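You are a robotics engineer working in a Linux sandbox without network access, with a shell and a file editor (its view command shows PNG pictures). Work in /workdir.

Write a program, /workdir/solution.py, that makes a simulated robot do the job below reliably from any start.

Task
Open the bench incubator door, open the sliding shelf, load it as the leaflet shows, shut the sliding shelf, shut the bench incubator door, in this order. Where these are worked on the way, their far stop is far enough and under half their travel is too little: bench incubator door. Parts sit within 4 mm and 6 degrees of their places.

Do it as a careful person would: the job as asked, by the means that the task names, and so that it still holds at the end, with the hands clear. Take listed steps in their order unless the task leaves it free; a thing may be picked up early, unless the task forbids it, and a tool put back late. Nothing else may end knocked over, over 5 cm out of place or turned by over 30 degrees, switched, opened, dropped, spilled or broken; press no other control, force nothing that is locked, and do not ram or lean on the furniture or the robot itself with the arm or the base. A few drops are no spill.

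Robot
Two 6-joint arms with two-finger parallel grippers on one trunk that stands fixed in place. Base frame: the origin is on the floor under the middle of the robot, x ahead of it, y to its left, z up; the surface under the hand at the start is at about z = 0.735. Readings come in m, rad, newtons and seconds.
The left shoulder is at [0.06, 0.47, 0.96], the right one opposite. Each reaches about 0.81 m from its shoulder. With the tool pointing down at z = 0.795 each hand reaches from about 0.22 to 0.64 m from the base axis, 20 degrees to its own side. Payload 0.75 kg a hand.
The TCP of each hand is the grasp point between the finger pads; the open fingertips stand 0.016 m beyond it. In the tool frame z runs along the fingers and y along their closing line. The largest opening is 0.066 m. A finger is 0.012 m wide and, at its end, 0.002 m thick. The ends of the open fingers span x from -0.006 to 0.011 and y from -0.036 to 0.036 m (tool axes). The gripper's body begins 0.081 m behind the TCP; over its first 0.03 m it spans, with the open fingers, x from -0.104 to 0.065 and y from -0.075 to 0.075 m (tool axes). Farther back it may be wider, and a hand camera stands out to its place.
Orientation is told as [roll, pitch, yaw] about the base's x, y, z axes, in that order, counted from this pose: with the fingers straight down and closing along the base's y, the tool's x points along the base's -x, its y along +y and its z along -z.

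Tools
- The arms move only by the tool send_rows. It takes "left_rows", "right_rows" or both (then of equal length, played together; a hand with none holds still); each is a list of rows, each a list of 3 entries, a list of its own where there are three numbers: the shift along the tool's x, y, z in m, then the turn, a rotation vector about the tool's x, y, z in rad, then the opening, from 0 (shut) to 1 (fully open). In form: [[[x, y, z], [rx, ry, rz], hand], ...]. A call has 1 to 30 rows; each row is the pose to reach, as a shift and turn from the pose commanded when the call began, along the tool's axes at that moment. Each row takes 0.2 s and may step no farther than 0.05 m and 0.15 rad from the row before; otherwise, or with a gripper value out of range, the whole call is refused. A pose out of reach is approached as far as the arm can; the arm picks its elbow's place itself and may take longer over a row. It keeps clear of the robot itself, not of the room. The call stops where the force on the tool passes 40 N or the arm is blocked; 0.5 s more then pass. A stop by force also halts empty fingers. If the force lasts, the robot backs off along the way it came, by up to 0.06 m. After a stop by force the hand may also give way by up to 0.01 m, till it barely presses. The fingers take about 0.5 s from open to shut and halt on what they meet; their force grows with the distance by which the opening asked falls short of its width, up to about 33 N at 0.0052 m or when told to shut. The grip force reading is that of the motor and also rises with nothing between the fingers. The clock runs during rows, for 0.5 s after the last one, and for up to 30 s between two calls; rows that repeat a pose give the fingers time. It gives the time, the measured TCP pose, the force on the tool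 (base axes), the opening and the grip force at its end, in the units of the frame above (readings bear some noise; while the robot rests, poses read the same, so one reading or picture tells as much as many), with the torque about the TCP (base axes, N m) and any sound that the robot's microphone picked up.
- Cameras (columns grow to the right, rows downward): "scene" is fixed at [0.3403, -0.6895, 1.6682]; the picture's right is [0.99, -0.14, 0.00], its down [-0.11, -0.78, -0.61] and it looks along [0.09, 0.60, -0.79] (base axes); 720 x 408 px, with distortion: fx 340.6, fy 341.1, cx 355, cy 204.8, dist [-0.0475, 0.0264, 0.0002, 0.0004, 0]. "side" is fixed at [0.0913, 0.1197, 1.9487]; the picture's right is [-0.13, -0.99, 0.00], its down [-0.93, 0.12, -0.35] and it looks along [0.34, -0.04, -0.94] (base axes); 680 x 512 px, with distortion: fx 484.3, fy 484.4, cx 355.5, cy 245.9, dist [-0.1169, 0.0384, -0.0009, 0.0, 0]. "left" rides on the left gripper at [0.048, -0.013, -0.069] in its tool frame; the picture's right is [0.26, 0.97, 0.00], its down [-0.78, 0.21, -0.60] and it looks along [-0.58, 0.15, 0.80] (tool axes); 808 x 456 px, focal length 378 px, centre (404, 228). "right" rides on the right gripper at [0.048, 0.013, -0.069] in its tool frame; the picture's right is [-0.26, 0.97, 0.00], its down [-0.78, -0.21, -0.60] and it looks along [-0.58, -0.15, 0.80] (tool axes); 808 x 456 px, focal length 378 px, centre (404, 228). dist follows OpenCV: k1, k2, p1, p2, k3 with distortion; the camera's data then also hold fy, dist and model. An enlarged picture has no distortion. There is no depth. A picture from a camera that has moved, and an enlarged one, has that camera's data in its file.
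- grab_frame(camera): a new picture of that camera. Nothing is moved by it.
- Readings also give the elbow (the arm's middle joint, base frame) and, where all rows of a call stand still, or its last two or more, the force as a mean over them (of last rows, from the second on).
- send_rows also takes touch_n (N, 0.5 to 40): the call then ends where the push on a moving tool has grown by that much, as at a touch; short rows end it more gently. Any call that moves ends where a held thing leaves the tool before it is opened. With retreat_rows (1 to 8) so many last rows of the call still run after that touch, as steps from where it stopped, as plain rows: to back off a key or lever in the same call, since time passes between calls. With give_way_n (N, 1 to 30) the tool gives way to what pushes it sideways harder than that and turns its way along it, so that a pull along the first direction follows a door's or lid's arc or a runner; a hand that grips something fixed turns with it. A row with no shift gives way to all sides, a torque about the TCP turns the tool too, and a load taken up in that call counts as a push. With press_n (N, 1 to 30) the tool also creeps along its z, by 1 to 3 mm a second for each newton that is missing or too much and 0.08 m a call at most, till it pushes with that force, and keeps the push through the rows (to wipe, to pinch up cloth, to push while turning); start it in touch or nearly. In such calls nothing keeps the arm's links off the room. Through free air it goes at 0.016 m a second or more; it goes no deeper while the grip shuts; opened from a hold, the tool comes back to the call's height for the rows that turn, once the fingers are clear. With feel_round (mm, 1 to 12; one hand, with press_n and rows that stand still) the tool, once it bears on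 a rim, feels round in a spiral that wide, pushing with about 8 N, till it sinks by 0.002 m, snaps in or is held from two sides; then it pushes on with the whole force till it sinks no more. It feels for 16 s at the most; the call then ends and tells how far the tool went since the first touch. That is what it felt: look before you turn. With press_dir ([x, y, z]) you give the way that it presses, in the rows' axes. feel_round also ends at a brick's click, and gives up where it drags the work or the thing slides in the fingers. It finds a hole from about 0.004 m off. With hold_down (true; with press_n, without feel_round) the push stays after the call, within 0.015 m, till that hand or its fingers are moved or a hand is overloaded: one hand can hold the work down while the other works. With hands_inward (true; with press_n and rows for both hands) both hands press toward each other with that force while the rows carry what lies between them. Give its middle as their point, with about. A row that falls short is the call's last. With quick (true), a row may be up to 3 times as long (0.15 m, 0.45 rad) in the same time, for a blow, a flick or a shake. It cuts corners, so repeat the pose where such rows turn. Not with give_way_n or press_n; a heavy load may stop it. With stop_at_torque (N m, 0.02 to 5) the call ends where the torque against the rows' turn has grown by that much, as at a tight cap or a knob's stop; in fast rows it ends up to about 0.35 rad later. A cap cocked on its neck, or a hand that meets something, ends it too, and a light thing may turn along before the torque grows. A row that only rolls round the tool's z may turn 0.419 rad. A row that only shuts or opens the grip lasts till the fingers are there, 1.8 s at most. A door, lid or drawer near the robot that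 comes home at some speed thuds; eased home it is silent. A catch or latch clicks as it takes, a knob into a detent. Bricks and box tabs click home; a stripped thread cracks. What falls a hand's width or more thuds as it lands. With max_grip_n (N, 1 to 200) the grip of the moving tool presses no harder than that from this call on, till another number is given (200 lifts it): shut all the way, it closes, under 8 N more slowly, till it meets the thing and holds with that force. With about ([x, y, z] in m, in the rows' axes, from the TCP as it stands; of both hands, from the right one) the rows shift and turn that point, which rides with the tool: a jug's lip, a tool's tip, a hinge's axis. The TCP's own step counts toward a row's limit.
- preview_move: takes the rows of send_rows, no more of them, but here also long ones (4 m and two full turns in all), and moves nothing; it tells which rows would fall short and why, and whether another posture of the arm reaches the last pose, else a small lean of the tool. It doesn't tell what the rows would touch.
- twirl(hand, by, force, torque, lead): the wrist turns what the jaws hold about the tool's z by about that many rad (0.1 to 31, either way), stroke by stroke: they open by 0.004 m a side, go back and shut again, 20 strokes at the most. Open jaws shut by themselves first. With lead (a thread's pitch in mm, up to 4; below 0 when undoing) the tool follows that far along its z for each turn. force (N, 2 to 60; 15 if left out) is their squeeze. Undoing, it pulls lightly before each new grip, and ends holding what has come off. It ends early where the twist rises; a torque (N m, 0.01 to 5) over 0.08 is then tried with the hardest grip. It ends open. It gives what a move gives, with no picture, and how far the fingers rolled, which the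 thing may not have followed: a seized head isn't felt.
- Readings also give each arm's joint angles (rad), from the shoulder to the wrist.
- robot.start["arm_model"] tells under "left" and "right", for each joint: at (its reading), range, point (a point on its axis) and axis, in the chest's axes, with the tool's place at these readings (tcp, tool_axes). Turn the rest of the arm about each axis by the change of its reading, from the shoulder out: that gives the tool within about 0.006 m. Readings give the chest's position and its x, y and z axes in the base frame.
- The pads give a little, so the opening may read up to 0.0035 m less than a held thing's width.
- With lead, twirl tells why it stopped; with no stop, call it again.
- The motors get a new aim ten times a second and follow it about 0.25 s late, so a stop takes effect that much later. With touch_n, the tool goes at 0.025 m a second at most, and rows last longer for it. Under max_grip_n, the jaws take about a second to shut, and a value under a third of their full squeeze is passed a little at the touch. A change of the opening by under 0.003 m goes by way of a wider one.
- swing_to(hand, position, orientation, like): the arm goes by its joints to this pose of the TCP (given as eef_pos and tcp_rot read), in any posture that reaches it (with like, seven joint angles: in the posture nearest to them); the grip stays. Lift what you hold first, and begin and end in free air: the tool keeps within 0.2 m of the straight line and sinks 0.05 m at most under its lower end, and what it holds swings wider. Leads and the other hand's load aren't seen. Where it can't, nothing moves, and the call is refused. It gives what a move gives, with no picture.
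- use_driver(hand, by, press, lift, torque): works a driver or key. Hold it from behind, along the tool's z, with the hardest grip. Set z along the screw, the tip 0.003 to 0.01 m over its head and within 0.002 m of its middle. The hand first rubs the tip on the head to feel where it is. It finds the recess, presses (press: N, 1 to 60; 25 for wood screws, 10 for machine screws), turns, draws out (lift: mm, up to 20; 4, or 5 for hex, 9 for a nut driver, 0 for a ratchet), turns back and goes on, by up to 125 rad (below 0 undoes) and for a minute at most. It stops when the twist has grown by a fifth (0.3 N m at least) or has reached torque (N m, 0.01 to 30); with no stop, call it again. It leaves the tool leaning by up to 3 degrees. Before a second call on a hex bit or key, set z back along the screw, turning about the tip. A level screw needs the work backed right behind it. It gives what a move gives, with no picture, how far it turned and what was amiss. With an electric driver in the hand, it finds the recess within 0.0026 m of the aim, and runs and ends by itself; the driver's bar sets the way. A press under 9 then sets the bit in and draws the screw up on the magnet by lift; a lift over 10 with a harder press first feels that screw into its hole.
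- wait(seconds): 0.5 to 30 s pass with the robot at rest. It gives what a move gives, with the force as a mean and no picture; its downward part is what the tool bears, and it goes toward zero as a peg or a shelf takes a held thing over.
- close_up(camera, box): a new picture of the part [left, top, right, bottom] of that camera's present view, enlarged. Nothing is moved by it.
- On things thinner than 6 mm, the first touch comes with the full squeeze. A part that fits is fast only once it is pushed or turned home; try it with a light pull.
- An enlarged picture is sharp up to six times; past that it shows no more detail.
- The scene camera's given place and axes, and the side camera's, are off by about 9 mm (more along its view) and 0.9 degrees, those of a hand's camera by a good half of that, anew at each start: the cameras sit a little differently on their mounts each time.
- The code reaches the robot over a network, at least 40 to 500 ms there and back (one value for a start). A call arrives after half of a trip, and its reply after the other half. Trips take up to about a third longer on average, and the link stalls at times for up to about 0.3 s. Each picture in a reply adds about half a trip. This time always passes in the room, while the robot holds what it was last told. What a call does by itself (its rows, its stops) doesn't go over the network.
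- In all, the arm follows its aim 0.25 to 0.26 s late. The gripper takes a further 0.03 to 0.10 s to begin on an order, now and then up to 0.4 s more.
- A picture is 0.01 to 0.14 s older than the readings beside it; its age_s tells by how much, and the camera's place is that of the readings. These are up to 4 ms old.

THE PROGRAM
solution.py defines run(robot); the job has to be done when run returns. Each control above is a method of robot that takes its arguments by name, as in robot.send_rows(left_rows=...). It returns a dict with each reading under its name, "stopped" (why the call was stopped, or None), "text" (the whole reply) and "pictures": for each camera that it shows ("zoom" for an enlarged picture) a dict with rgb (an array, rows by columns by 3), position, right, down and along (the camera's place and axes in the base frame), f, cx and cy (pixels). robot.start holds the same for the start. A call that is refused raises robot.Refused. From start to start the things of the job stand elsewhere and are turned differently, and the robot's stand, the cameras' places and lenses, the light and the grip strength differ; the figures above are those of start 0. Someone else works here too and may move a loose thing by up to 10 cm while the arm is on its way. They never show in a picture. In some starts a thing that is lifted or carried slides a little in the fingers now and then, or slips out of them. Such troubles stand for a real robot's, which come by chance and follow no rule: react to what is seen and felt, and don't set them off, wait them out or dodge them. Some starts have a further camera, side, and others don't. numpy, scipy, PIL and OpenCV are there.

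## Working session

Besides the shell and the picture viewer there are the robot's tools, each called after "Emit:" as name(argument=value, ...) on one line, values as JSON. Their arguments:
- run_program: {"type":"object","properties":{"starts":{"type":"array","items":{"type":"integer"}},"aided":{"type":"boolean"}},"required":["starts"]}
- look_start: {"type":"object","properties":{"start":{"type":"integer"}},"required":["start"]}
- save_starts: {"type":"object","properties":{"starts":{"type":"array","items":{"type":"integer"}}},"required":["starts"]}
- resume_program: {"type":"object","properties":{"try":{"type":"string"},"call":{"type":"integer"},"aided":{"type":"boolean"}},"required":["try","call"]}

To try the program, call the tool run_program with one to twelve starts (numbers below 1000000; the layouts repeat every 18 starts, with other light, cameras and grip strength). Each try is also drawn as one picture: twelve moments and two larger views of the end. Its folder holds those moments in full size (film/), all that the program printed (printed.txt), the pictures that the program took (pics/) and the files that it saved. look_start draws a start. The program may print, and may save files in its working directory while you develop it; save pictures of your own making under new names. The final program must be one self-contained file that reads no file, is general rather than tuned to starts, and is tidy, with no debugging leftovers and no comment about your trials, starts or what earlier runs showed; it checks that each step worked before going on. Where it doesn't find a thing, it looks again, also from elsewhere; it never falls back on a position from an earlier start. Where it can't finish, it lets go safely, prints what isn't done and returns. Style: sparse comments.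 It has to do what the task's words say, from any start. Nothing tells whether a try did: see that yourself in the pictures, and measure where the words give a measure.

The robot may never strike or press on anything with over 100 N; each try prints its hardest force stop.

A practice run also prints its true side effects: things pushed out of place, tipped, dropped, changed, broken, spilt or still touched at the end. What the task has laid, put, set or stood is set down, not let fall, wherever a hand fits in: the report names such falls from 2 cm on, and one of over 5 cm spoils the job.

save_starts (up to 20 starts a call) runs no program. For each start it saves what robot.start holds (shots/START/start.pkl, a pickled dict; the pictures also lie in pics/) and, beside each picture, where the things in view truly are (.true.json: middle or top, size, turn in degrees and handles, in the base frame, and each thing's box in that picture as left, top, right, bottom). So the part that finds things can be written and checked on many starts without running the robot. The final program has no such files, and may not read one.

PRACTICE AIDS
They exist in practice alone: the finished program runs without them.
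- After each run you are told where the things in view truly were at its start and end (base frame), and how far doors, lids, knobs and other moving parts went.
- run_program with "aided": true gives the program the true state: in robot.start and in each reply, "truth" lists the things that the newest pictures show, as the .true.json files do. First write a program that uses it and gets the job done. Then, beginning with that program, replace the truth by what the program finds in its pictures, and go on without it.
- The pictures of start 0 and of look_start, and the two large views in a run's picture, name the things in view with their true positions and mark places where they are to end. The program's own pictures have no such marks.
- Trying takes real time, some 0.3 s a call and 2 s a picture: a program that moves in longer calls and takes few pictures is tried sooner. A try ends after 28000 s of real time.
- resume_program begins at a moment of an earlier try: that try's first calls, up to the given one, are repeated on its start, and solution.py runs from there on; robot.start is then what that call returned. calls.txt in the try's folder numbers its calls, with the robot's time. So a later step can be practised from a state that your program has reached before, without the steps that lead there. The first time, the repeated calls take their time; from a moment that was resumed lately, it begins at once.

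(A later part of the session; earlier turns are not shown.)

```bash
cd /workdir; cat src/a_arm.py src/b_solid.py
```

```text
"""Load a bench incubator as its leaflet shows, with two soft arms and their hand cameras."""
import contextlib
import copy
import itertools

import cv2
import numpy as np
from scipy import ndimage, sparse
from scipy.sparse.csgraph import dijkstra
from scipy.spatial.transform import Rotation

DOWN = np.diag([-1.0, 1.0, -1.0])
UP = np.array([0, 0, 1.0])
SPAN = 0.066
TIP = 0.0164
PAD = 0.0033
WRIST = np.array([0, 0, 0, 1, 1, 1])
RANDOM = np.random.default_rng(0)


class Mishap(Exception):
    """A step went wrong."""


class Retry(Mishap):
    """A step went wrong in a way that a fresh attempt can mend."""


# ---------------------------------------------------------------- geometry

def turn(vector):
    return cv2.Rodrigues(np.asarray(vector, float).reshape(3, 1))[0]


def rotvec(matrix):
    return Rotation.from_matrix(matrix).as_rotvec()


def about(axis, angles):
    angles = np.asarray(angles, float)
    i, j = (axis + 1) % 3, (axis + 2) % 3
    out = np.zeros(angles.shape + (3, 3))
    out[..., axis, axis] = 1
    out[..., i, i] = out[..., j, j] = np.cos(angles)
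    out[..., j, i] = np.sin(angles)
    out[..., i, j] = -np.sin(angles)
    return out


def pose(rotation, place=(0, 0, 0)):
    out = np.zeros(np.shape(rotation)[:-2] + (4, 4))
    out[..., :3, :3], out[..., :3, 3], out[..., 3, 3] = rotation, place, 1
    return out


def flat(x=0.0, y=0.0, z=0.0, yaw=0.0):
    return pose(about(2, yaw), (x, y, z))


def twist(six):
    return pose(turn(six[3:]), six[:3])


def inverse(frame):
    return np.linalg.inv(frame)


def carry(frame, points):
    return np.asarray(points, float) @ frame[:3, :3].T + frame[:3, 3]


def yaw_of(frame):
    return np.arctan2(frame[1, 0], frame[0, 0])


def wrap(angle, period=2 * np.pi):
    return (angle + period / 2) % period - period / 2


def norm(vectors):
    return np.linalg.norm(vectors, axis=-1)


def unit(vectors):
    return vectors / (norm(vectors)[..., None] + 1e-12)


def between(first, last, count):
    spin = rotvec(last[:3, :3] @ first[:3, :3].T)
    return np.array([pose(turn(spin * t) @ first[:3, :3], first[:3, 3] * (1 - t) + last[:3, 3] * t)
                     for t in np.linspace(0, 1, count)])


# ---------------------------------------------------------------- arms

class Link:
    """The robot together with its latest readings."""

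    def __init__(self, robot):
        self.robot = robot
        self.readings, self.clicks = robot.start, 0

    def call(self, name, **arguments):
        try:
            reply = getattr(self.robot, name)(**arguments)
        except self.robot.Refused as refusal:
            raise Retry(f"{name} was refused: {refusal}") from None
        if "time_s" in reply:
            self.readings = reply
        self.clicks += "click" in str(reply.get("heard"))
        return reply


class Arm:
    """One arm, steered in true joint angles: the readings plus the calibrated offsets."""

    def __init__(self, link, name):
        self.link, self.name = link, name
        self.side = 1 if name == "left" else -1
        start = link.robot.start
        model = start["arm_model"][name]
        points = np.array(model["point"])
        upper = points[3] - points[1]
        self.shoulder = points[1] + start["chest position"]
        self.upper, self.fore = norm(upper), norm(points[5] - points[3])
        self.hand = norm(model["tcp"] - points[5])
        self.crook = np.arccos(upper[2] / self.upper) - model["at"][1]
        self.limits = np.array(model["range"])[[0, 1, 3, 4, 5, 6]] + [0.17, -0.17]
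        self.offsets = np.zeros(6)
        self.mount = self.given_mount = inverse(self.read_pose()) @ given_camera(start["pictures"][name])
        self.ordered = self.open_shot = None
        self.opening = SPAN
        self.heading = np.zeros(6)
        self.trim = np.zeros(6)
        self.aimed = self.q

    def frames(self, q):
        """Tool pose, a point on each joint's axis, and the axes."""
        q = np.asarray(q, float)
        waist = about(2, q[..., 0])
        fore = waist @ about(1, q[..., 1] + q[..., 2])
        rolled = fore @ about(2, q[..., 3])
        tool = rolled @ about(1, q[..., 4]) @ about(2, q[..., 5])
        elbow = self.shoulder + self.upper * (waist @ about(1, q[..., 1] + self.crook))[..., 2]
        wrist = elbow + self.fore * fore[..., 2]
        shoulder = np.broadcast_to(self.shoulder, elbow.shape)
        points = np.stack([shoulder, shoulder, elbow, wrist, wrist, wrist], -2)
        axes = np.stack([waist[..., 2], waist[..., 1], waist[..., 1],
                         fore[..., 2], rolled[..., 1], tool[..., 2]], -2)
        return pose(tool, wrist + self.hand * tool[..., 2]), points, axes

    def forward(self, q):
        return self.frames(q)[0]

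    def angles(self, tool):
        tool = np.asarray(tool)
        reach = tool[..., :3, 3] - self.hand * tool[..., :3, 2] - self.shoulder
        cosine = (norm(reach) ** 2 - self.upper ** 2 - self.fore ** 2) / (2 * self.upper * self.fore)
        bend = np.arccos(np.clip(cosine, -1, 1))
        waist = np.arctan2(reach[..., 1], reach[..., 0])
        lean = (np.arctan2(norm(reach[..., :2]), reach[..., 2])
                - np.arctan2(self.fore * np.sin(bend), self.upper + self.fore * np.cos(bend)))
        rest = np.swapaxes(about(2, waist) @ about(1, lean + bend), -1, -2) @ tool[..., :3, :3]
        return np.stack([waist, lean - self.crook, bend + self.crook,
                         np.arctan2(rest[..., 1, 2], rest[..., 0, 2]),
                         np.arccos(np.clip(rest[..., 2, 2], -1, 1)),
                         np.arctan2(rest[..., 2, 1], -rest[..., 2, 0])], -1)

    def allows(self, q, slack=0.0):
        inside = (q > self.limits[:, 0] - slack) & (q < self.limits[:, 1] + slack)
        return inside.all(-1) & (q[..., 2] - self.crook > 0.52 - slack) & (q[..., 4] > 0.3 - slack)

    def read_pose(self):
        readings = self.link.readings
        rotation = Rotation.from_euler("xyz", readings[self.name + "_tcp_rot"]).as_matrix() @ DOWN
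        return pose(rotation, readings[self.name + "_eef_pos"])

    @property
    def q(self):
        return self.angles(self.read_pose()) + self.offsets

    @property
    def tool(self):
        return self.forward(self.q)

    @property
    def gap(self):
        return self.link.readings[self.name + "_opening"]

    @property
    def force(self):
        return np.array(self.link.readings[self.name + "_wrist_force"])

    def order_for(self, q, heading):
        """The pose to command so that sag and friction leave the joints at q."""
        tool, points, axes = self.frames(q)
        weights = ((2, 7.8, (points[1] + points[2]) / 2), (3, 8.8, (points[2] + points[3]) / 2),
                   (5, 8.8, carry(tool, [-0.01, 0, -0.11])))
        torque = np.zeros(6)
        for joints, weight, place in weights:
            torque[:joints] += (axes * np.cross(place - points, [0, 0, -weight])).sum(1)[:joints]
        sag = torque * [0, 0.003, 0.0022, 0.011, 0, 0]
        friction = np.abs(torque) * [0, 0.0016, 0, 0, 0, 0] + [0.0037, 0.008, 0.009, 0.0027, 0.004, 0.0035]
        return self.forward(q - self.offsets - sag + friction * heading + self.trim)

    def resync(self):
        """Make the commanded pose known again, where the arm stands."""
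        self.heading, self.trim, self.aimed = np.zeros(6), np.zeros(6), self.q
        order = self.order_for(self.q, self.heading)
        angles = Rotation.from_matrix(order[:3, :3] @ DOWN).as_euler("xyz")
        self.ordered = self.read_pose()
        self.link.call("swing_to", hand=self.name, position=order[:3, 3].tolist(), orientation=angles.tolist())
        self.ordered = order

    def play(self, path, **options):
        """Send one row for each set of joint angles."""
        if self.ordered is None:
            self.resync()
        orders, last = [self.ordered], self.aimed
        for q in path:
            self.heading = np.clip(self.heading + (q - last) / 0.0005, -1, 1)
            order, last = self.order_for(q, self.heading), q
            step = inverse(orders[-1]) @ order
            count = int(max(norm(step[:3, 3]) / 0.048, norm(rotvec(step[:3, :3])) / 0.145))
            orders.extend(between(orders[-1], order, count + 2)[1:])
        self.aimed = last
        for first in range(1, len(orders), 30):
            self.send(orders[first:first + 30], **options)

    def send(self, orders, **options):
        steps = inverse(self.ordered) @ np.array(orders)
        rows = [[step[:3, 3].tolist(), rotvec(step[:3, :3]).tolist(), self.opening / SPAN] for step in steps]
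        reply = self.link.call("send_rows", **{self.name + "_rows": rows}, **options)
        self.ordered = None if reply["stopped"] else orders[-1]
        if reply["stopped"]:
            self.aimed = self.q
            raise Retry(f"the {self.name} arm was stopped: {reply['stopped']}")

    def follow(self, corners, pace=0.035, **options):
        """Go through joint angles, easing in and out; pace is the longest step of a row."""
        corners = np.vstack([self.aimed, corners])
        steps = np.diff(corners, axis=0)
        sizes = np.maximum(norm(steps * [0.5, 0.4, 0.3, 0.2, 0.2, 0]), 0.27 * np.abs(steps[:, 0] - steps[:, 5]))
        along = np.r_[0, np.cumsum(sizes + 1e-9)]
        for count in itertools.count(2):
            row = np.arange(count)
            speeds = np.minimum(pace, np.minimum(0.008 * (row + 1) ** 1.3, 0.0012 * (count - row) ** 2))
            if speeds.sum() >= along[-1]:
                break
        marks = np.cumsum(speeds) / speeds.sum() * along[-1]
        self.play(np.stack([np.interp(marks, along, joint) for joint in corners.T], 1), **options)

    def line(self, goal, pace=0.02, **options):
        self.follow(self.angles(between(self.forward(self.aimed), goal, 9)[1:]), pace, **options)

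    def correct(self):
        """Push on with the joints that fell short, and bring back those that went too far."""
        error = self.aimed - self.q
        turning = (error * self.heading < 0.9 * np.abs(error)) & (np.abs(error) > 0.004)
        self.heading = np.where(turning, np.sign(error), self.heading)
        self.trim += 0.7 * error.clip(-0.008, 0.008) * ~turning
        self.play([self.aimed] * 2)

    def relax(self):
        """Order the pose that the arm has, so that it stops pushing."""
        self.aimed, self.heading = self.q, np.zeros(6)
        self.play([self.aimed])

    def aim(self, goal, point):
        """Trim the wrist so that the shoulder alone takes a point of the hand to its place at goal.

        The heavy joints stick and slip, so they rest; a fading shake frees the light ones of friction.
        """
        self.aimed, self.heading = self.q, np.zeros(6)
        for done in range(9):
            q = self.q
            for _ in range(2):
                tool, points, axes = self.frames(q)
                here = carry(tool, point)
                effect = np.c_[np.cross(axes, here - points), 0.05 * axes[:, 2]].T * [0, 1, 0, 1, 1, 1]
                error = np.r_[carry(goal, point) - here, 0.05 * rotvec(goal[:3, :3] @ tool[:3, :3].T)[2]]
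                q = q + np.linalg.solve(effect.T @ effect + 1e-4 * np.eye(6), effect.T @ error)
            change = np.clip((q - self.q) * WRIST, -0.05, 0.05)
            dbg('      aim', effect @ change * 1e3, (q - self.q) * 1e3)  # DEV
            if done and norm((effect @ change)[[0, 1, 3]]) < 0.00035 + 0.00006 * done:
                break
            self.trim += (self.aimed - self.q) * (1 - 0.6 * WRIST)
            self.aimed = self.q + change
            self.send([self.order_for(self.aimed + WRIST * shake / 1000, self.heading)
                       for shake in (17, -17, 14, -13, 11, -10, 8, -6, 4, 0)])

    def dip(self, height):
        """Lower the hand to a height by the shoulder alone."""
        tool = self.forward(self.aimed)
        self.follow(self.aimed + np.eye(6)[1] * (tool[2, 3] - height) / norm((tool[:3, 3] - self.shoulder)[:2]), 0.003)

    def stir(self):
        """Feel for an opening: the wrist leads the fingertips out along a small spiral and back."""
        radii = np.r_[np.linspace(0.008, 0.021, 20), np.linspace(0.018, 0, 8)]
        self.send([self.order_for(self.aimed + radius * np.array([0, 0, 0, np.cos(row), np.sin(row), 0]), self.heading)
                   for row, radius in enumerate(radii)])

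    def grip(self, opening, **options):
        if self.ordered is None:
            self.resync()
        self.opening = float(np.clip(opening, 0, SPAN))
        self.send([self.ordered], **options)

    def look(self):
        shot = Shot(self, self.link.call("grab_frame", camera=self.name)["pictures"][self.name])
        if self.opening == SPAN:
            self.open_shot = shot
        return shot


def given_camera(picture):
    axes = np.stack([picture["right"], picture["down"], picture["along"]], 1)
    return pose(Rotation.from_matrix(axes).as_matrix(), picture["position"])


# ---------------------------------------------------------------- solids

CORNERS = np.array(list(itertools.product((-1, 1), repeat=3)), float)[:, ::-1]


def block(x, y, z, frame=np.eye(4)):
    """The eight corners of a box, from its limits in mm."""
    limits = np.array([x, y, z]) / 1000
    return carry(frame, limits.mean(1) + CORNERS * np.ptp(limits, axis=1) / 2)[None]


def loft(*sections):
    """Solids between rectangles (z, x from, x to, y from, y to) in mm."""
    rings = [[(x, y, z) for y in (y0, y1) for x in (x0, x1)] for z, x0, x1, y0, y1 in sections]
    return np.array([a + b for a, b in zip(rings, rings[1:])]) / 1000


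def join(*solids):
    return np.concatenate([np.zeros((0, 8, 3)), *solids])


FINGER = loft((16.4, -1.7, 8.5, 0, 2), (-52, -23, 30, 0, 25), (-75, -17, 24, 0, 25))
PALM = join(loft((-75, -20, 19, -75, 75), (-97.5, -27, 19, -75, 75)),
            loft((-97, -38, 14, -15, 15), (-133, -42, 18, -18, 18)),
            loft((-92, -106, -80, -21, 21), (-137, -106, -30, -21, 21)),
            loft((-68, 44, 62, -25, -3), (-91, 19, 65, -26, 0)))
WRIST_LINK = join(block((-15, 14), (-27, 27), (-12, 62)), block((-36, 12), (-17, 17), (10, 67)))
FOREARM = loft((15, -18, 18, -24, 24), (-70, -22, 22, -27, 27), (-330, -40, 40, -40, 40))


def fingers(gap):
    one = FINGER + [0, gap / 2, 0]
    return join(one, one * [1, -1, 1])


def arm_solids(arm, q, gap, load=join()):
    """The solids of hand, load and forearm for each row of q."""
    tool, points, axes = arm.frames(q)
    groups = [(tool, join(fingers(gap), PALM * [1, arm.side, 1], load))]
    for along, solid in ((axes[:, 5], WRIST_LINK), (axes[:, 3], FOREARM)):
        groups.append((pose(np.stack([np.cross(axes[:, 4], along), axes[:, 4], along], -1), points[:, 5]), solid))
    return np.concatenate([solids @ np.swapaxes(frames[:, None, :3, :3], -1, -2) + frames[:, None, None, :3, 3]
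                           for frames, solids in groups], 1)


def box_axes(boxes):
    edges = boxes[:, [1, 2, 4]] - boxes[:, :1]
    return boxes.mean(1), unit(edges), norm(edges) / 2


def clearance(solids, boxes, enough=0.02):
    """For each group of convex solids, its separation from the nearest box (below zero: overlap)."""
    result = np.full(len(solids), enough)
    low, high = solids.min(2), solids.max(2)
    close = np.ones(solids.shape[:2] + (len(boxes),), bool)
    for axis in range(3):
        close &= low[..., axis, None] < boxes[..., axis].max(1) + enough
        close &= high[..., axis, None] > boxes[..., axis].min(1) - enough
    middles, axes, halves = box_axes(boxes)
    pairs = np.argwhere(close)
    for first in range(0, len(pairs), 3000):
        group, part, box = pairs[first:first + 3000].T
        local = (solids[group, part] - middles[box, None]) @ np.swapaxes(axes[box], 1, 2)
        square = (np.maximum(local.min(1), -local.max(1)) - halves[box]).max(1)
        near = square < enough
        local, half = local[near], halves[box[near]]
        edges = local[:, [1, 2, 4, 5, 6, 7]] - local[:, [0, 0, 0, 1, 2, 3]]
        faces = np.cross(edges[:, [0, 0, 0, 1, 1]], edges[:, [1, 2, 5, 2, 5]])
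        ways = unit(np.concatenate([faces, np.cross(edges[:, :, None], np.eye(3)).reshape(-1, 18, 3) + 1e-8], 1))
        spans = local @ np.swapaxes(ways, 1, 2)
        apart = np.maximum(spans.min(1), -spans.max(1)) - (np.abs(ways) @ half[:, :, None])[..., 0]
        np.minimum.at(result, group[near], np.maximum(square[near], apart.max(1, initial=-1)))
    return result


def hidden(eye, points, boxes):
    """Which points have a box between them and the eye."""
    middles, axes, halves = box_axes(boxes)
    start = np.einsum("bij,bj->bi", axes, eye - middles)[:, None]
    rays = (points - eye) @ np.swapaxes(axes, 1, 2) + 1e-12
    reach = np.abs((halves[:, None] - 0.0003) / rays)
    enter, leave = (-start / rays - reach).max(2), (-start / rays + reach).min(2)
    return ((enter < leave) & (enter > 0) & (leave < 1)).any(0)
```

```bash
cd /workdir; cat src/c_vision.py src/e_scene.py
```

```text
# ---------------------------------------------------------------- pictures

GLARE = 238
FINGER_OUTLINE = np.array([(-1.7, 0, 16.4), (8.5, 0, 16.4), (-23, 5, -52), (21.6, 32, -52), (-22, 40, -47)]) / 1000


class Shot:
    """A picture of a hand camera with the place it was taken from."""

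    def __init__(self, arm, picture):
        self.arm, self.rgb, self.gap = arm, picture["rgb"], arm.gap
        self.focal, self.centre = picture["f"], np.array([picture["cx"], picture["cy"]]) - 0.5
        self.given = given_camera(picture)
        self.given_mount = inverse(arm.read_pose()) @ self.given
        self.locate()

    def stand(self, tool):
        self.tool, self.camera = tool, tool @ self.arm.mount
        self.eye = self.camera[:3, 3]
        return self

    def locate(self):
        self.read = self.arm.angles(self.given @ inverse(self.arm.given_mount))
        self.stand(self.arm.forward(self.read + self.arm.offsets))
        self.free = np.zeros(self.rgb.shape[:2], np.uint8)
        self.free[3:-3, 3:-3] = 1
        for side in (1, -1):
            finger = (FINGER_OUTLINE + [0, self.gap / 2, 0]) * [1, side, 1]
            hull = cv2.convexHull(self.project(carry(self.tool, finger)).astype(np.int32))
            cv2.fillConvexPoly(self.free, hull, 0)
            cv2.polylines(self.free, [hull], True, 0, 9)

    def project(self, points):
        local = (points - self.eye) @ self.camera[:3, :3]
        return local[..., :2] / np.maximum(local[..., 2:], 0.002) * self.focal + self.centre

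    def rays(self, pixels):
        return unit(np.c_[(pixels - self.centre) / self.focal, np.ones(len(pixels))])

    def on_level(self, pixels, height):
        rays = self.rays(pixels) @ self.camera[:3, :3].T
        return self.eye + rays * (height - self.eye[2]) / np.minimum(rays[:, 2:], -0.01)

    def shows(self, points, blockers=join()):
        pixels = np.clip(self.project(points), 0, np.array(self.free.shape[::-1]) - 1).astype(int)
        seen = self.free[pixels[:, 1], pixels[:, 0]] > 0
        seen[seen] = ~hidden(self.eye, points[seen], blockers)
        return seen

    def colours(self, pixels):
        pixels = pixels.astype(np.float32)
        return cv2.remap(self.rgb, pixels[..., 0], pixels[..., 1], cv2.INTER_LINEAR,
                         borderMode=cv2.BORDER_REPLICATE).astype(np.float32)


def edge(first, last, one, other, rim=True, radius=0.0, step=3.0):
    """Samples along an edge (mm): point, tangent, both normals, (silhouette only, rounding, blank inside), tint."""
    first, last = np.array(first, float), np.array(last, float)
    count = max(1, round(norm(last - first) / step))
    points = first + (last - first) * (np.arange(count)[:, None] + 0.5) / count
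    return np.array([[point / 1000, unit(last - first), one, other, (rim, radius / 1000, 0), (0, 0, 0)]
                     for point in points])


def tinted(tint, *edges):
    """Edges whose inside differs from their outside in this direction of colour."""
    edges = np.concatenate(edges)
    edges[:, 5] = tint
    return edges


def prism(corners, low, high, radius=0.0, step=3.0, lid=False):
    """Edges of an upright prism. Only its silhouette counts, and with lid its whole top outline."""
    corners = np.array(corners, float)
    sides = unit(np.roll(corners, -1, 0) - corners)
    normals = np.c_[sides[:, 1], -sides[:, 0], np.zeros(len(corners))]
    mitres = (normals + np.roll(normals, 1, 0))[:, :2]
    corners = corners - 2 * radius * mitres / norm(mitres)[:, None] ** 2
    low, high, parts = low + radius, high - radius, []
    for a, b, normal, before in zip(corners, np.roll(corners, -1, 0), normals, np.roll(normals, 1, 0)):
        parts.append(edge([*a, high], [*b, high], (0, 0, 1), normal, not lid, radius, step))
        if high > low:
            parts.append(edge([*a, low], [*b, low], (0, 0, -1), normal, True, radius, step))
            parts.append(edge([*a, low], [*a, high], normal, before, True, radius, step))
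    return np.concatenate(parts)


def outline(corners, height, step=3.0):
    return prism(corners, height, height, step=step, lid=True)


def rectangle(length, width, x=0.0, y=0.0):
    return np.array([(-1, -1), (1, -1), (1, 1), (-1, 1)]) * [length / 2, width / 2] + [x, y]


def circle(radius, x=0.0, y=0.0, count=36):
    angles = np.arange(count) * 2 * np.pi / count
    return np.c_[np.cos(angles), np.sin(angles)] * radius / np.cos(np.pi / count) + [x, y]


def moved(frame, edges):
    out = edges.copy()
    out[:, :4] = edges[:, :4] @ frame[:3, :3].T
    out[:, 0] += frame[:3, 3]
    return out


def trace(edges, shots, basis, reach, blockers):
    """Contrast across each visible edge sample, and how the sample moves as the basis frame is twisted."""
    inset = 28 * int(edges[:, 4, 2].any())
    steps = np.arange(-reach - 1 - inset, reach + 2)
    profiles, effects = [np.zeros((0, 2 * reach + 1))], [np.zeros((0, 6))]
    for shot in shots:
        facing = (edges[:, 2:4] * (shot.eye - edges[:, :1])).sum(2) > 0
        seen = edges[np.where(edges[:, 4, 0] > 0, facing[:, 0] != facing[:, 1], facing.any(1))]
        seen = seen[shot.shows(seen[:, 0], blockers)]
        sight = unit(seen[:, 0] - shot.eye)
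        across = np.cross(seen[:, 1], sight)
        seen, across = seen[norm(across) > 0.3], unit(across[norm(across) > 0.3])
        if not len(seen):
            continue
        across *= np.where((across * (seen[:, 2] * seen[:, 4, :1] + seen[:, 3])).sum(1, keepdims=True) < 0, -1, 1)
        points = seen[:, 0] + across * seen[:, 4, 1:2]
        pixels = shot.project(points)
        along = unit(shot.project(points + 1e-4 * seen[:, 1]) - pixels)
        normal = along[:, ::-1] * [1, -1]
        scale = ((shot.project(points + 1e-4 * across) - pixels) * normal).sum(1, keepdims=True) / 1e-4
        line = pixels[:, None] + (normal * np.sign(scale))[:, None] * steps[:, None]
        strip = sum(shot.colours(line + along[:, None] * aside) for aside in (-2, -1, 0, 1, 2)) / 5
        change = strip[:, :-2] - strip[:, 2:]
        contrast = np.where(seen[:, 5:].any(2), (change * seen[:, 5:]).sum(2).clip(0), norm(change))
        if inset:
            contrast = (contrast[:, inset:] - 2.5 * ndimage.maximum_filter1d(contrast, 25)[:, 12:12 - inset]).clip(0)
        effect = np.abs(scale) * np.c_[across @ basis[:3, :3], np.cross(points - basis[:3, 3], across) @ basis[:3, :3]]
        glaring = strip[:, np.abs(steps) < 5].min((1, 2)) > GLARE
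        kept = ~glaring | (np.arange(len(seen)) % 4 == 0) | (reach > 5)
        profiles.append(contrast[kept])
        effects.append(effect[kept])
    return np.concatenate(profiles), np.concatenate(effects)


def nearest_peaks(profiles, expected, width):
    """For each profile, the place of the clearest peak near the expected one, and its weight."""
    before, here, after = profiles[:, :-2], profiles[:, 1:-1], profiles[:, 2:]
    places = np.arange(here.shape[1]) - here.shape[1] // 2 + (after - before) / np.maximum(
        2 * (2 * here - before - after), 1e-6)
    weights = ((here >= before) & (here > after)) * here ** 2 / (here ** 2 + 12 ** 2)
    weights = weights / (1 + ((places - expected[:, None]) / width) ** 2) ** 2
    best = (np.arange(len(here)), weights.argmax(1))
    return np.where(weights[best] > 0, places[best], 0), weights[best]


class Fit:
    """The pose near a guess at which a model's edges match the pictures.

    spread gives how far off the guess may be (three shifts, three turns) in the axes of basis.
    """

    def __init__(self, edges, guess, shots, spread, blockers=join(), basis=None):
        self.frame, self.basis = guess, guess if basis is None else basis
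        self.spread, self.change = np.array(spread, float) + 1e-7, np.zeros(6)
        profiles, effects = trace(moved(guess, edges), shots, self.basis, 36, blockers)
        self.count, self.support = len(effects), 0.0
        if self.count < 12:
            return
        self.shift(self.search(profiles, effects))
        for widths in ((2.5, 2, 1.5), (1.5, 1.2, 1.2)):
            profiles, effects = trace(moved(self.frame, edges), shots, self.basis, 5, blockers)
            step, prior = np.zeros(6), np.diag(9 / self.spread ** 2)
            for width in widths:
                places, weights = nearest_peaks(profiles, effects @ step, width)
                self.firmness = effects.T * weights @ effects
                self.pull = effects.T * weights @ places
                step = np.linalg.solve(self.firmness + prior, self.pull - prior @ self.change)
            self.pull -= self.firmness @ step
            self.shift(step)
        self.count, mean = len(weights), weights.sum() / (len(weights) + 5)
        sides = np.c_[effects[:, :2], -effects[:, :2]].argmax(1)
        by_side = (np.bincount(sides, weights, 4) + 5 * mean) / (np.bincount(sides, minlength=4) + 5)
        self.support = np.sqrt(mean * min(mean, 2 * by_side.min()))

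    def shift(self, step):
        after = self.basis @ twist(step)
        self.frame, self.basis = after @ inverse(self.basis) @ self.frame, after
        self.change += step

    def search(self, profiles, effects):
        random = np.random.default_rng(0)
        some = random.permutation(len(effects))[:350]
        profiles, effects = profiles[some], effects[some].astype(np.float32)
        crests = (profiles >= ndimage.maximum_filter1d(profiles, 3)) * profiles / (profiles + 30) * (profiles > 8)
        places = np.arange(crests.shape[1])
        best = np.zeros((1, 6))
        for size, width, count in ((1, 2.5, 3000), (0.25, 1.6, 1500), (0.08, 1.0, 800)):
            smooth = np.max([np.roll(crests, k, 1) * np.exp(-(k / width) ** 2 / 2) for k in range(-6, 7)], 0)
            smooth[:, [0, -1]] = 0.15
            trials = best[np.arange(count) % len(best)] + random.uniform(-size, size, (count, 6)) * self.spread
            trials = np.vstack([best, trials]).astype(np.float32)
            index = np.clip(trials @ effects.T + (len(places) / 2), 0, places[-1]).astype(np.int32)
            scores = smooth[np.arange(len(effects)), index].mean(1)
            scores *= 1 - 0.03 * ((trials / self.spread) ** 2).mean(1)
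            best = trials[np.argsort(-scores)[:12]]
        return best[0].astype(float)


def best_fit(fits):
    return max(fits, key=lambda fit: fit.support)


# ---------------------------------------------------------------- what is on the bench

TABLE = 0.735
TRAY_HEIGHT = 0.024
LIGHT, PINK, ORANGE, YELLOW = np.array([(0.6, 0.6, 0.6), (1.4, -1, -0.4), (1, 0, -1), (0.5, 0.5, -1)])
BLUE = -ORANGE


class Nest:
    """Four corner guides on the shelf, in mm."""

    def __init__(self, x, y, length, width, arm, height, tint):
        self.frame, self.height = flat(x / 1000, y / 1000), height / 1000
        shape = np.array([(0, 0), (0, -arm), (2.3, -arm), (2.3, 2.3), (-arm, 2.3), (-arm, 0)]) + [length / 2, width / 2]
        corners = [(shape * [i, j] + [x, y], i * j) for i in (1, -1) for j in (1, -1)]
        self.edges = tinted(tint, *[prism(corner[::way], 0, height) for corner, way in corners])
        self.solid = join(*[block(*corner[[k, 3]].T, (0, height)) for corner, _ in corners for k in (1, 5)])


NESTS = {"pan": Nest(64.2, -52.6, 53, 133, 16, 7.5, -LIGHT), "logger": Nest(74.5, 89, 33, 53, 10, 7, -LIGHT),
         "carrier": Nest(-17.7, 89, 131, 89, 16, 6, -LIGHT), "orange": Nest(-20, -12.7, 75.3, 53.3, 10, 60.5, ORANGE),
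         "blue": Nest(-20, -99, 75.3, 53.3, 10, 60.5, BLUE)}
WELLS = np.array([(42, 22.25, 6), (42, -22.25, 6), (-42, -22.25, 6), (-42, 22.25, 6)]) / 1000
WELL_DEPTH = 0.0032

SHELF = join(block((-90, 92), (-138, 138), (-4, 0)), *[nest.solid for nest in NESTS.values()])
SHELF_HANDLE = block((-115, -91), (27, 35), (0, 37))
SHELF_EDGES = np.concatenate([nest.edges for nest in NESTS.values()])

FRONT = pose(np.array([[0, 0, -1], [-1, 0, 0], [0, 1, 0]]))
CABINET = join(block((0, 245), (-164, 164), (204, 239)), block((0, 245), (-164, 164), (0, 79)),
               block((0, 245), (146, 164), (0, 239)), block((0, 245), (-164, -146), (0, 239)),
               block((225, 245), (-164, 164), (0, 239)), block((-10, 4), (-177, -163), (65, 207)))
CABINET_EDGES = moved(FRONT, tinted(-LIGHT, outline(rectangle(52, 16.2, 65.1, 224.1), 0.4),
                                    outline(rectangle(52, 16.2, 123.4, 224.1), 0.4),
                                    outline(rectangle(322, 21.5, 0, 222), 0.4, 6)))
DOOR = block((-14, 1), (8.5, 335), (65, 206))
DOOR_HANDLE = block((-53, -14), (303, 317), (100, 192))
DOOR_EDGES = tinted(LIGHT, outline(rectangle(14.6, 326.2, -6.8, 171.6), 206.6, 4))
GROUND = join(block((-200, 182), (-900, 900), (0, 838)), block((200, 1000), (-900, 900), (0, 1000 * TABLE)))
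ROOM = join(block((-600, 500), (640, 900), (0, 900)), block((10, 300), (195, 640), (0, 85)),
            block((70, 300), (195, 640), (0, 285)))


class Grasp:
    """A hold with the pads, bite above their tips, at (x, y, z) of a thing (mm).

    A held thing can slide, swing about the closing line and, by give, turn about the other two axes.
    """

    def __init__(self, width, x, z, pitch, flip=0, yaw=0.0, roll=0.0, y=0.0, bite=5, slack=14, cost=0.0,
                 give=(0.01, 0.01)):
        self.pads = flat(PAD, 0, TIP - bite / 1000) @ pose(DOWN @ about(2, flip * np.pi) @ about(1, -pitch))
        self.tool = pose(about(2, yaw) @ about(0, roll), np.array([x, y, z]) / 1000) @ inverse(self.pads)
        self.play = np.array([0.006, 0.001, 0.006, give[0], 0.17, give[1]])
        self.width, self.ajar, self.wide = np.array([width, width + 4, width + slack]) / 1000
        self.cost = cost + 2 * pitch ** 2 + 2 * roll ** 2 + abs(x) / 20
        self.args = (width, x, round(z), pitch, flip, round(yaw, 1), roll)  # DEV

    def holds(self, gap):
        return max(self.width - 0.005, self.width / 2) < gap < self.width + 0.003

    def fit(self, kind, shot, held, blockers):
        """The fit of a thing that was held so. The more it would have given way, the better the fit must be."""
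        pads = shot.tool @ self.pads

        def attempt(share, *change):
            guess = pads @ twist(self.play * [0, 0, *change, 0]) @ inverse(self.pads) @ held
            return kind.fit(guess, [shot], self.play * share, blockers, pads)

        fit, slid = attempt(0.25, 0, 0, 0), attempt(1, 0, 0, 0)
        if slid.support > fit.support + 0.06:
            fit = slid
        if fit.support > GOOD_FIT:
            return fit
        far = best_fit([attempt(1, 0, x, y) for x in (-3, 0, 3) for y in (-3, -1.5, 0, 1.5, 3)]
                       + [attempt(1, z, 0, 0) for z in (-1, -2, -3)])
        return far if far.support > GOOD_FIT + 0.1 and far.count > 0.7 * fit.count else fit


class Kind:
    """A sort of thing. Its mark is the patch by which it is spotted: tint, outline and place (mm)."""

    def __init__(self, name, tint, mark, mark_at, edges, solid, turns, grasps, raised=0.0):
        self.name, self.tint, self.mark, self.mark_at = name, tint, mark, np.array(mark_at) / 1000
        self.edges, self.solid, self.grasps = np.concatenate(edges), join(*solid), grasps
        self.turns = flat(yaw=np.arange(turns) * 2 * np.pi / turns)
        self.round, self.raised = turns > 2, raised

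    def fit(self, guess, shots, spread, blockers, basis=None):
        """The best fit near a guess, whichever way round the thing's print lies."""
        turns = self.turns[:1] if self.round else self.turns
        blockers = blockers if self.round else join(blockers, carry(guess, self.solid[1:]))
        return best_fit(Fit(moved(half, self.edges), guess, shots, spread, blockers, basis) for half in turns)

    def fit_leaning(self, guess, shots, blockers):
        """The best fit near a guess, for a thing that may lean on something."""
        spread = [0.006, 0.006, 0.006, 0.12, 0.12, 0 if self.round else 0.1]
        fit = self.fit(guess, shots, spread, blockers)
        if fit.support > GOOD_FIT + 0.1:
            return fit
        leaning = best_fit(self.fit(guess @ twist(np.r_[0, 0, 0.006, tilt, 0]), shots, spread, blockers)
                           for tilt in circle(0.22, count=8))
        return leaning if leaning.support > fit.support + 0.1 else fit


def flask(name, tint):
    cap = moved(pose(about(1, -np.pi / 2), (0, 0, 0.0147)), prism(circle(10.4, count=24), 43, 58.5, step=1.5))
    liquid = prism(rectangle(67.3, 44.1), 1.6, 6.4)
    grasps = [Grasp(50, x, z, pitch, flip, cost=z / 6 - 2)
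              for x in (-10, 0, 8) for z in (14, 20) for pitch in LEANS for flip in (0, 1)]
    grasps += [Grasp(21, -51, 14.7, pitch, flip, roll=roll, bite=4.5, slack=8, cost=15 + 60 * flip, give=(0.12, 0.02))
               for pitch in (0, -0.2, -0.35, -0.45, -0.55, -0.7) for roll in (0, -0.3, -0.45, -0.55, -0.65)
               for flip in (0, 1)]
    return Kind(name + " flask", tint, rectangle(25.9, 39.8), (15, 0, 26.3),
                [tinted(tint, outline(rectangle(25.9, 39.8, 15), 26.3, 1.5), cap),
                 tinted(PINK, liquid[liquid[:, 0, 0] < -0.01])],
                [block((-36, 36), (-25, 25), (0, 26)), block((-59, -36), (-10.5, 10.5), (4, 25.5))],
                1, grasps, raised=TRAY_HEIGHT)


def wick():
    """The outline of the pan's white wick. Seen at a slant, its near side is bounded by the rim."""
    own, rim = outline(rectangle(120.5, 41), 19.4), outline(rectangle(125, 45), 23.5)
    own[:, 3], own[:, 4, 0] = unit(2 * own[:, 3] - UP), True
    rim[:, 2] = rim[:, 3] = unit(2 * rim[:, 3] - UP)
    own[:, 4, 2] = rim[:, 4, 2] = True
    return tinted(LIGHT, own, rim)


LEANS = (-0.75, -0.5, -0.25, 0, 0.25, 0.5, 0.75)
FLASKS = {"orange": flask("orange", ORANGE), "blue": flask("blue", BLUE)}
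LOGGER = Kind("logger", YELLOW + LIGHT / 3, rectangle(49, 29), (0, 0, 17),
              [tinted(YELLOW + LIGHT / 3, prism(rectangle(50, 30), 0, 20, 3.5, 1.5)),
               tinted(-YELLOW, outline(rectangle(38.2, 16.3, 0, 4.5), 20, 1.5))],
              [block((-25, 25), (-15, 15), (0, 20))], 2,
              [Grasp(width, 0, z, pitch, yaw=yaw, cost=z / 6 - 2) for width, yaw in ((30, 0), (50, np.pi / 2))
               for z in (12, 15) for pitch in LEANS + (-0.62, 0.62)])
PAN = Kind("pan", LIGHT / 2, rectangle(123, 43), (0, 0, 20), [wick()], [block((-65, 65), (-25, 25), (0, 24))], 2,
           [Grasp(50, x, 12, pitch) for x in (-30, 0, 30) for pitch in LEANS])
PAN_PINCH = Grasp(2.4, 64, 24.2, 0.52, 1, np.pi / 2, y=-12, give=(0.12, 0.1))
PAN_WAY = np.array([flat(-0.012, 0.089), flat(0.029, 0.1, 0, 0.3), flat(0.07, 0.06, 0, 0.38)]) @ flat(yaw=np.pi / 2)
CARRIER = Kind("carrier", -LIGHT / 2, rectangle(128, 86), (0, 0, 4),
               [tinted(-LIGHT, outline(rectangle(128, 86), 4))],
               [block((-64, 64), (-43, 43), (0, 4)), block((-3, 3), (-19, 19), (0, 34))], 2,
               [Grasp(6, 0, 20, pitch, yaw=np.pi / 2) for pitch in LEANS]
               + [Grasp(38, 0, 20, pitch, cost=25) for pitch in LEANS])
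DISH = Kind("dish", PINK + LIGHT / 3, circle(18.3), (0, 0, 7),
            [tinted(PINK, outline(circle(16.9, count=60), 4.5)), tinted(LIGHT, prism(circle(19.25), 4.5, 12))],
            [block((-19.3, 19.3), (-8, 8), (0, 12), flat(yaw=k * np.pi / 4)) for k in range(4)], 24,
            [Grasp(38.5, 0, 10 + 3 * abs(pitch), pitch) for pitch in (-0.45, -0.3, -0.15, 0, 0.15, 0.3, 0.45)])
STOCK = {PAN: 1, CARRIER: 1, LOGGER: 1, DISH: 4, FLASKS["orange"]: 3, FLASKS["blue"]: 3}
```

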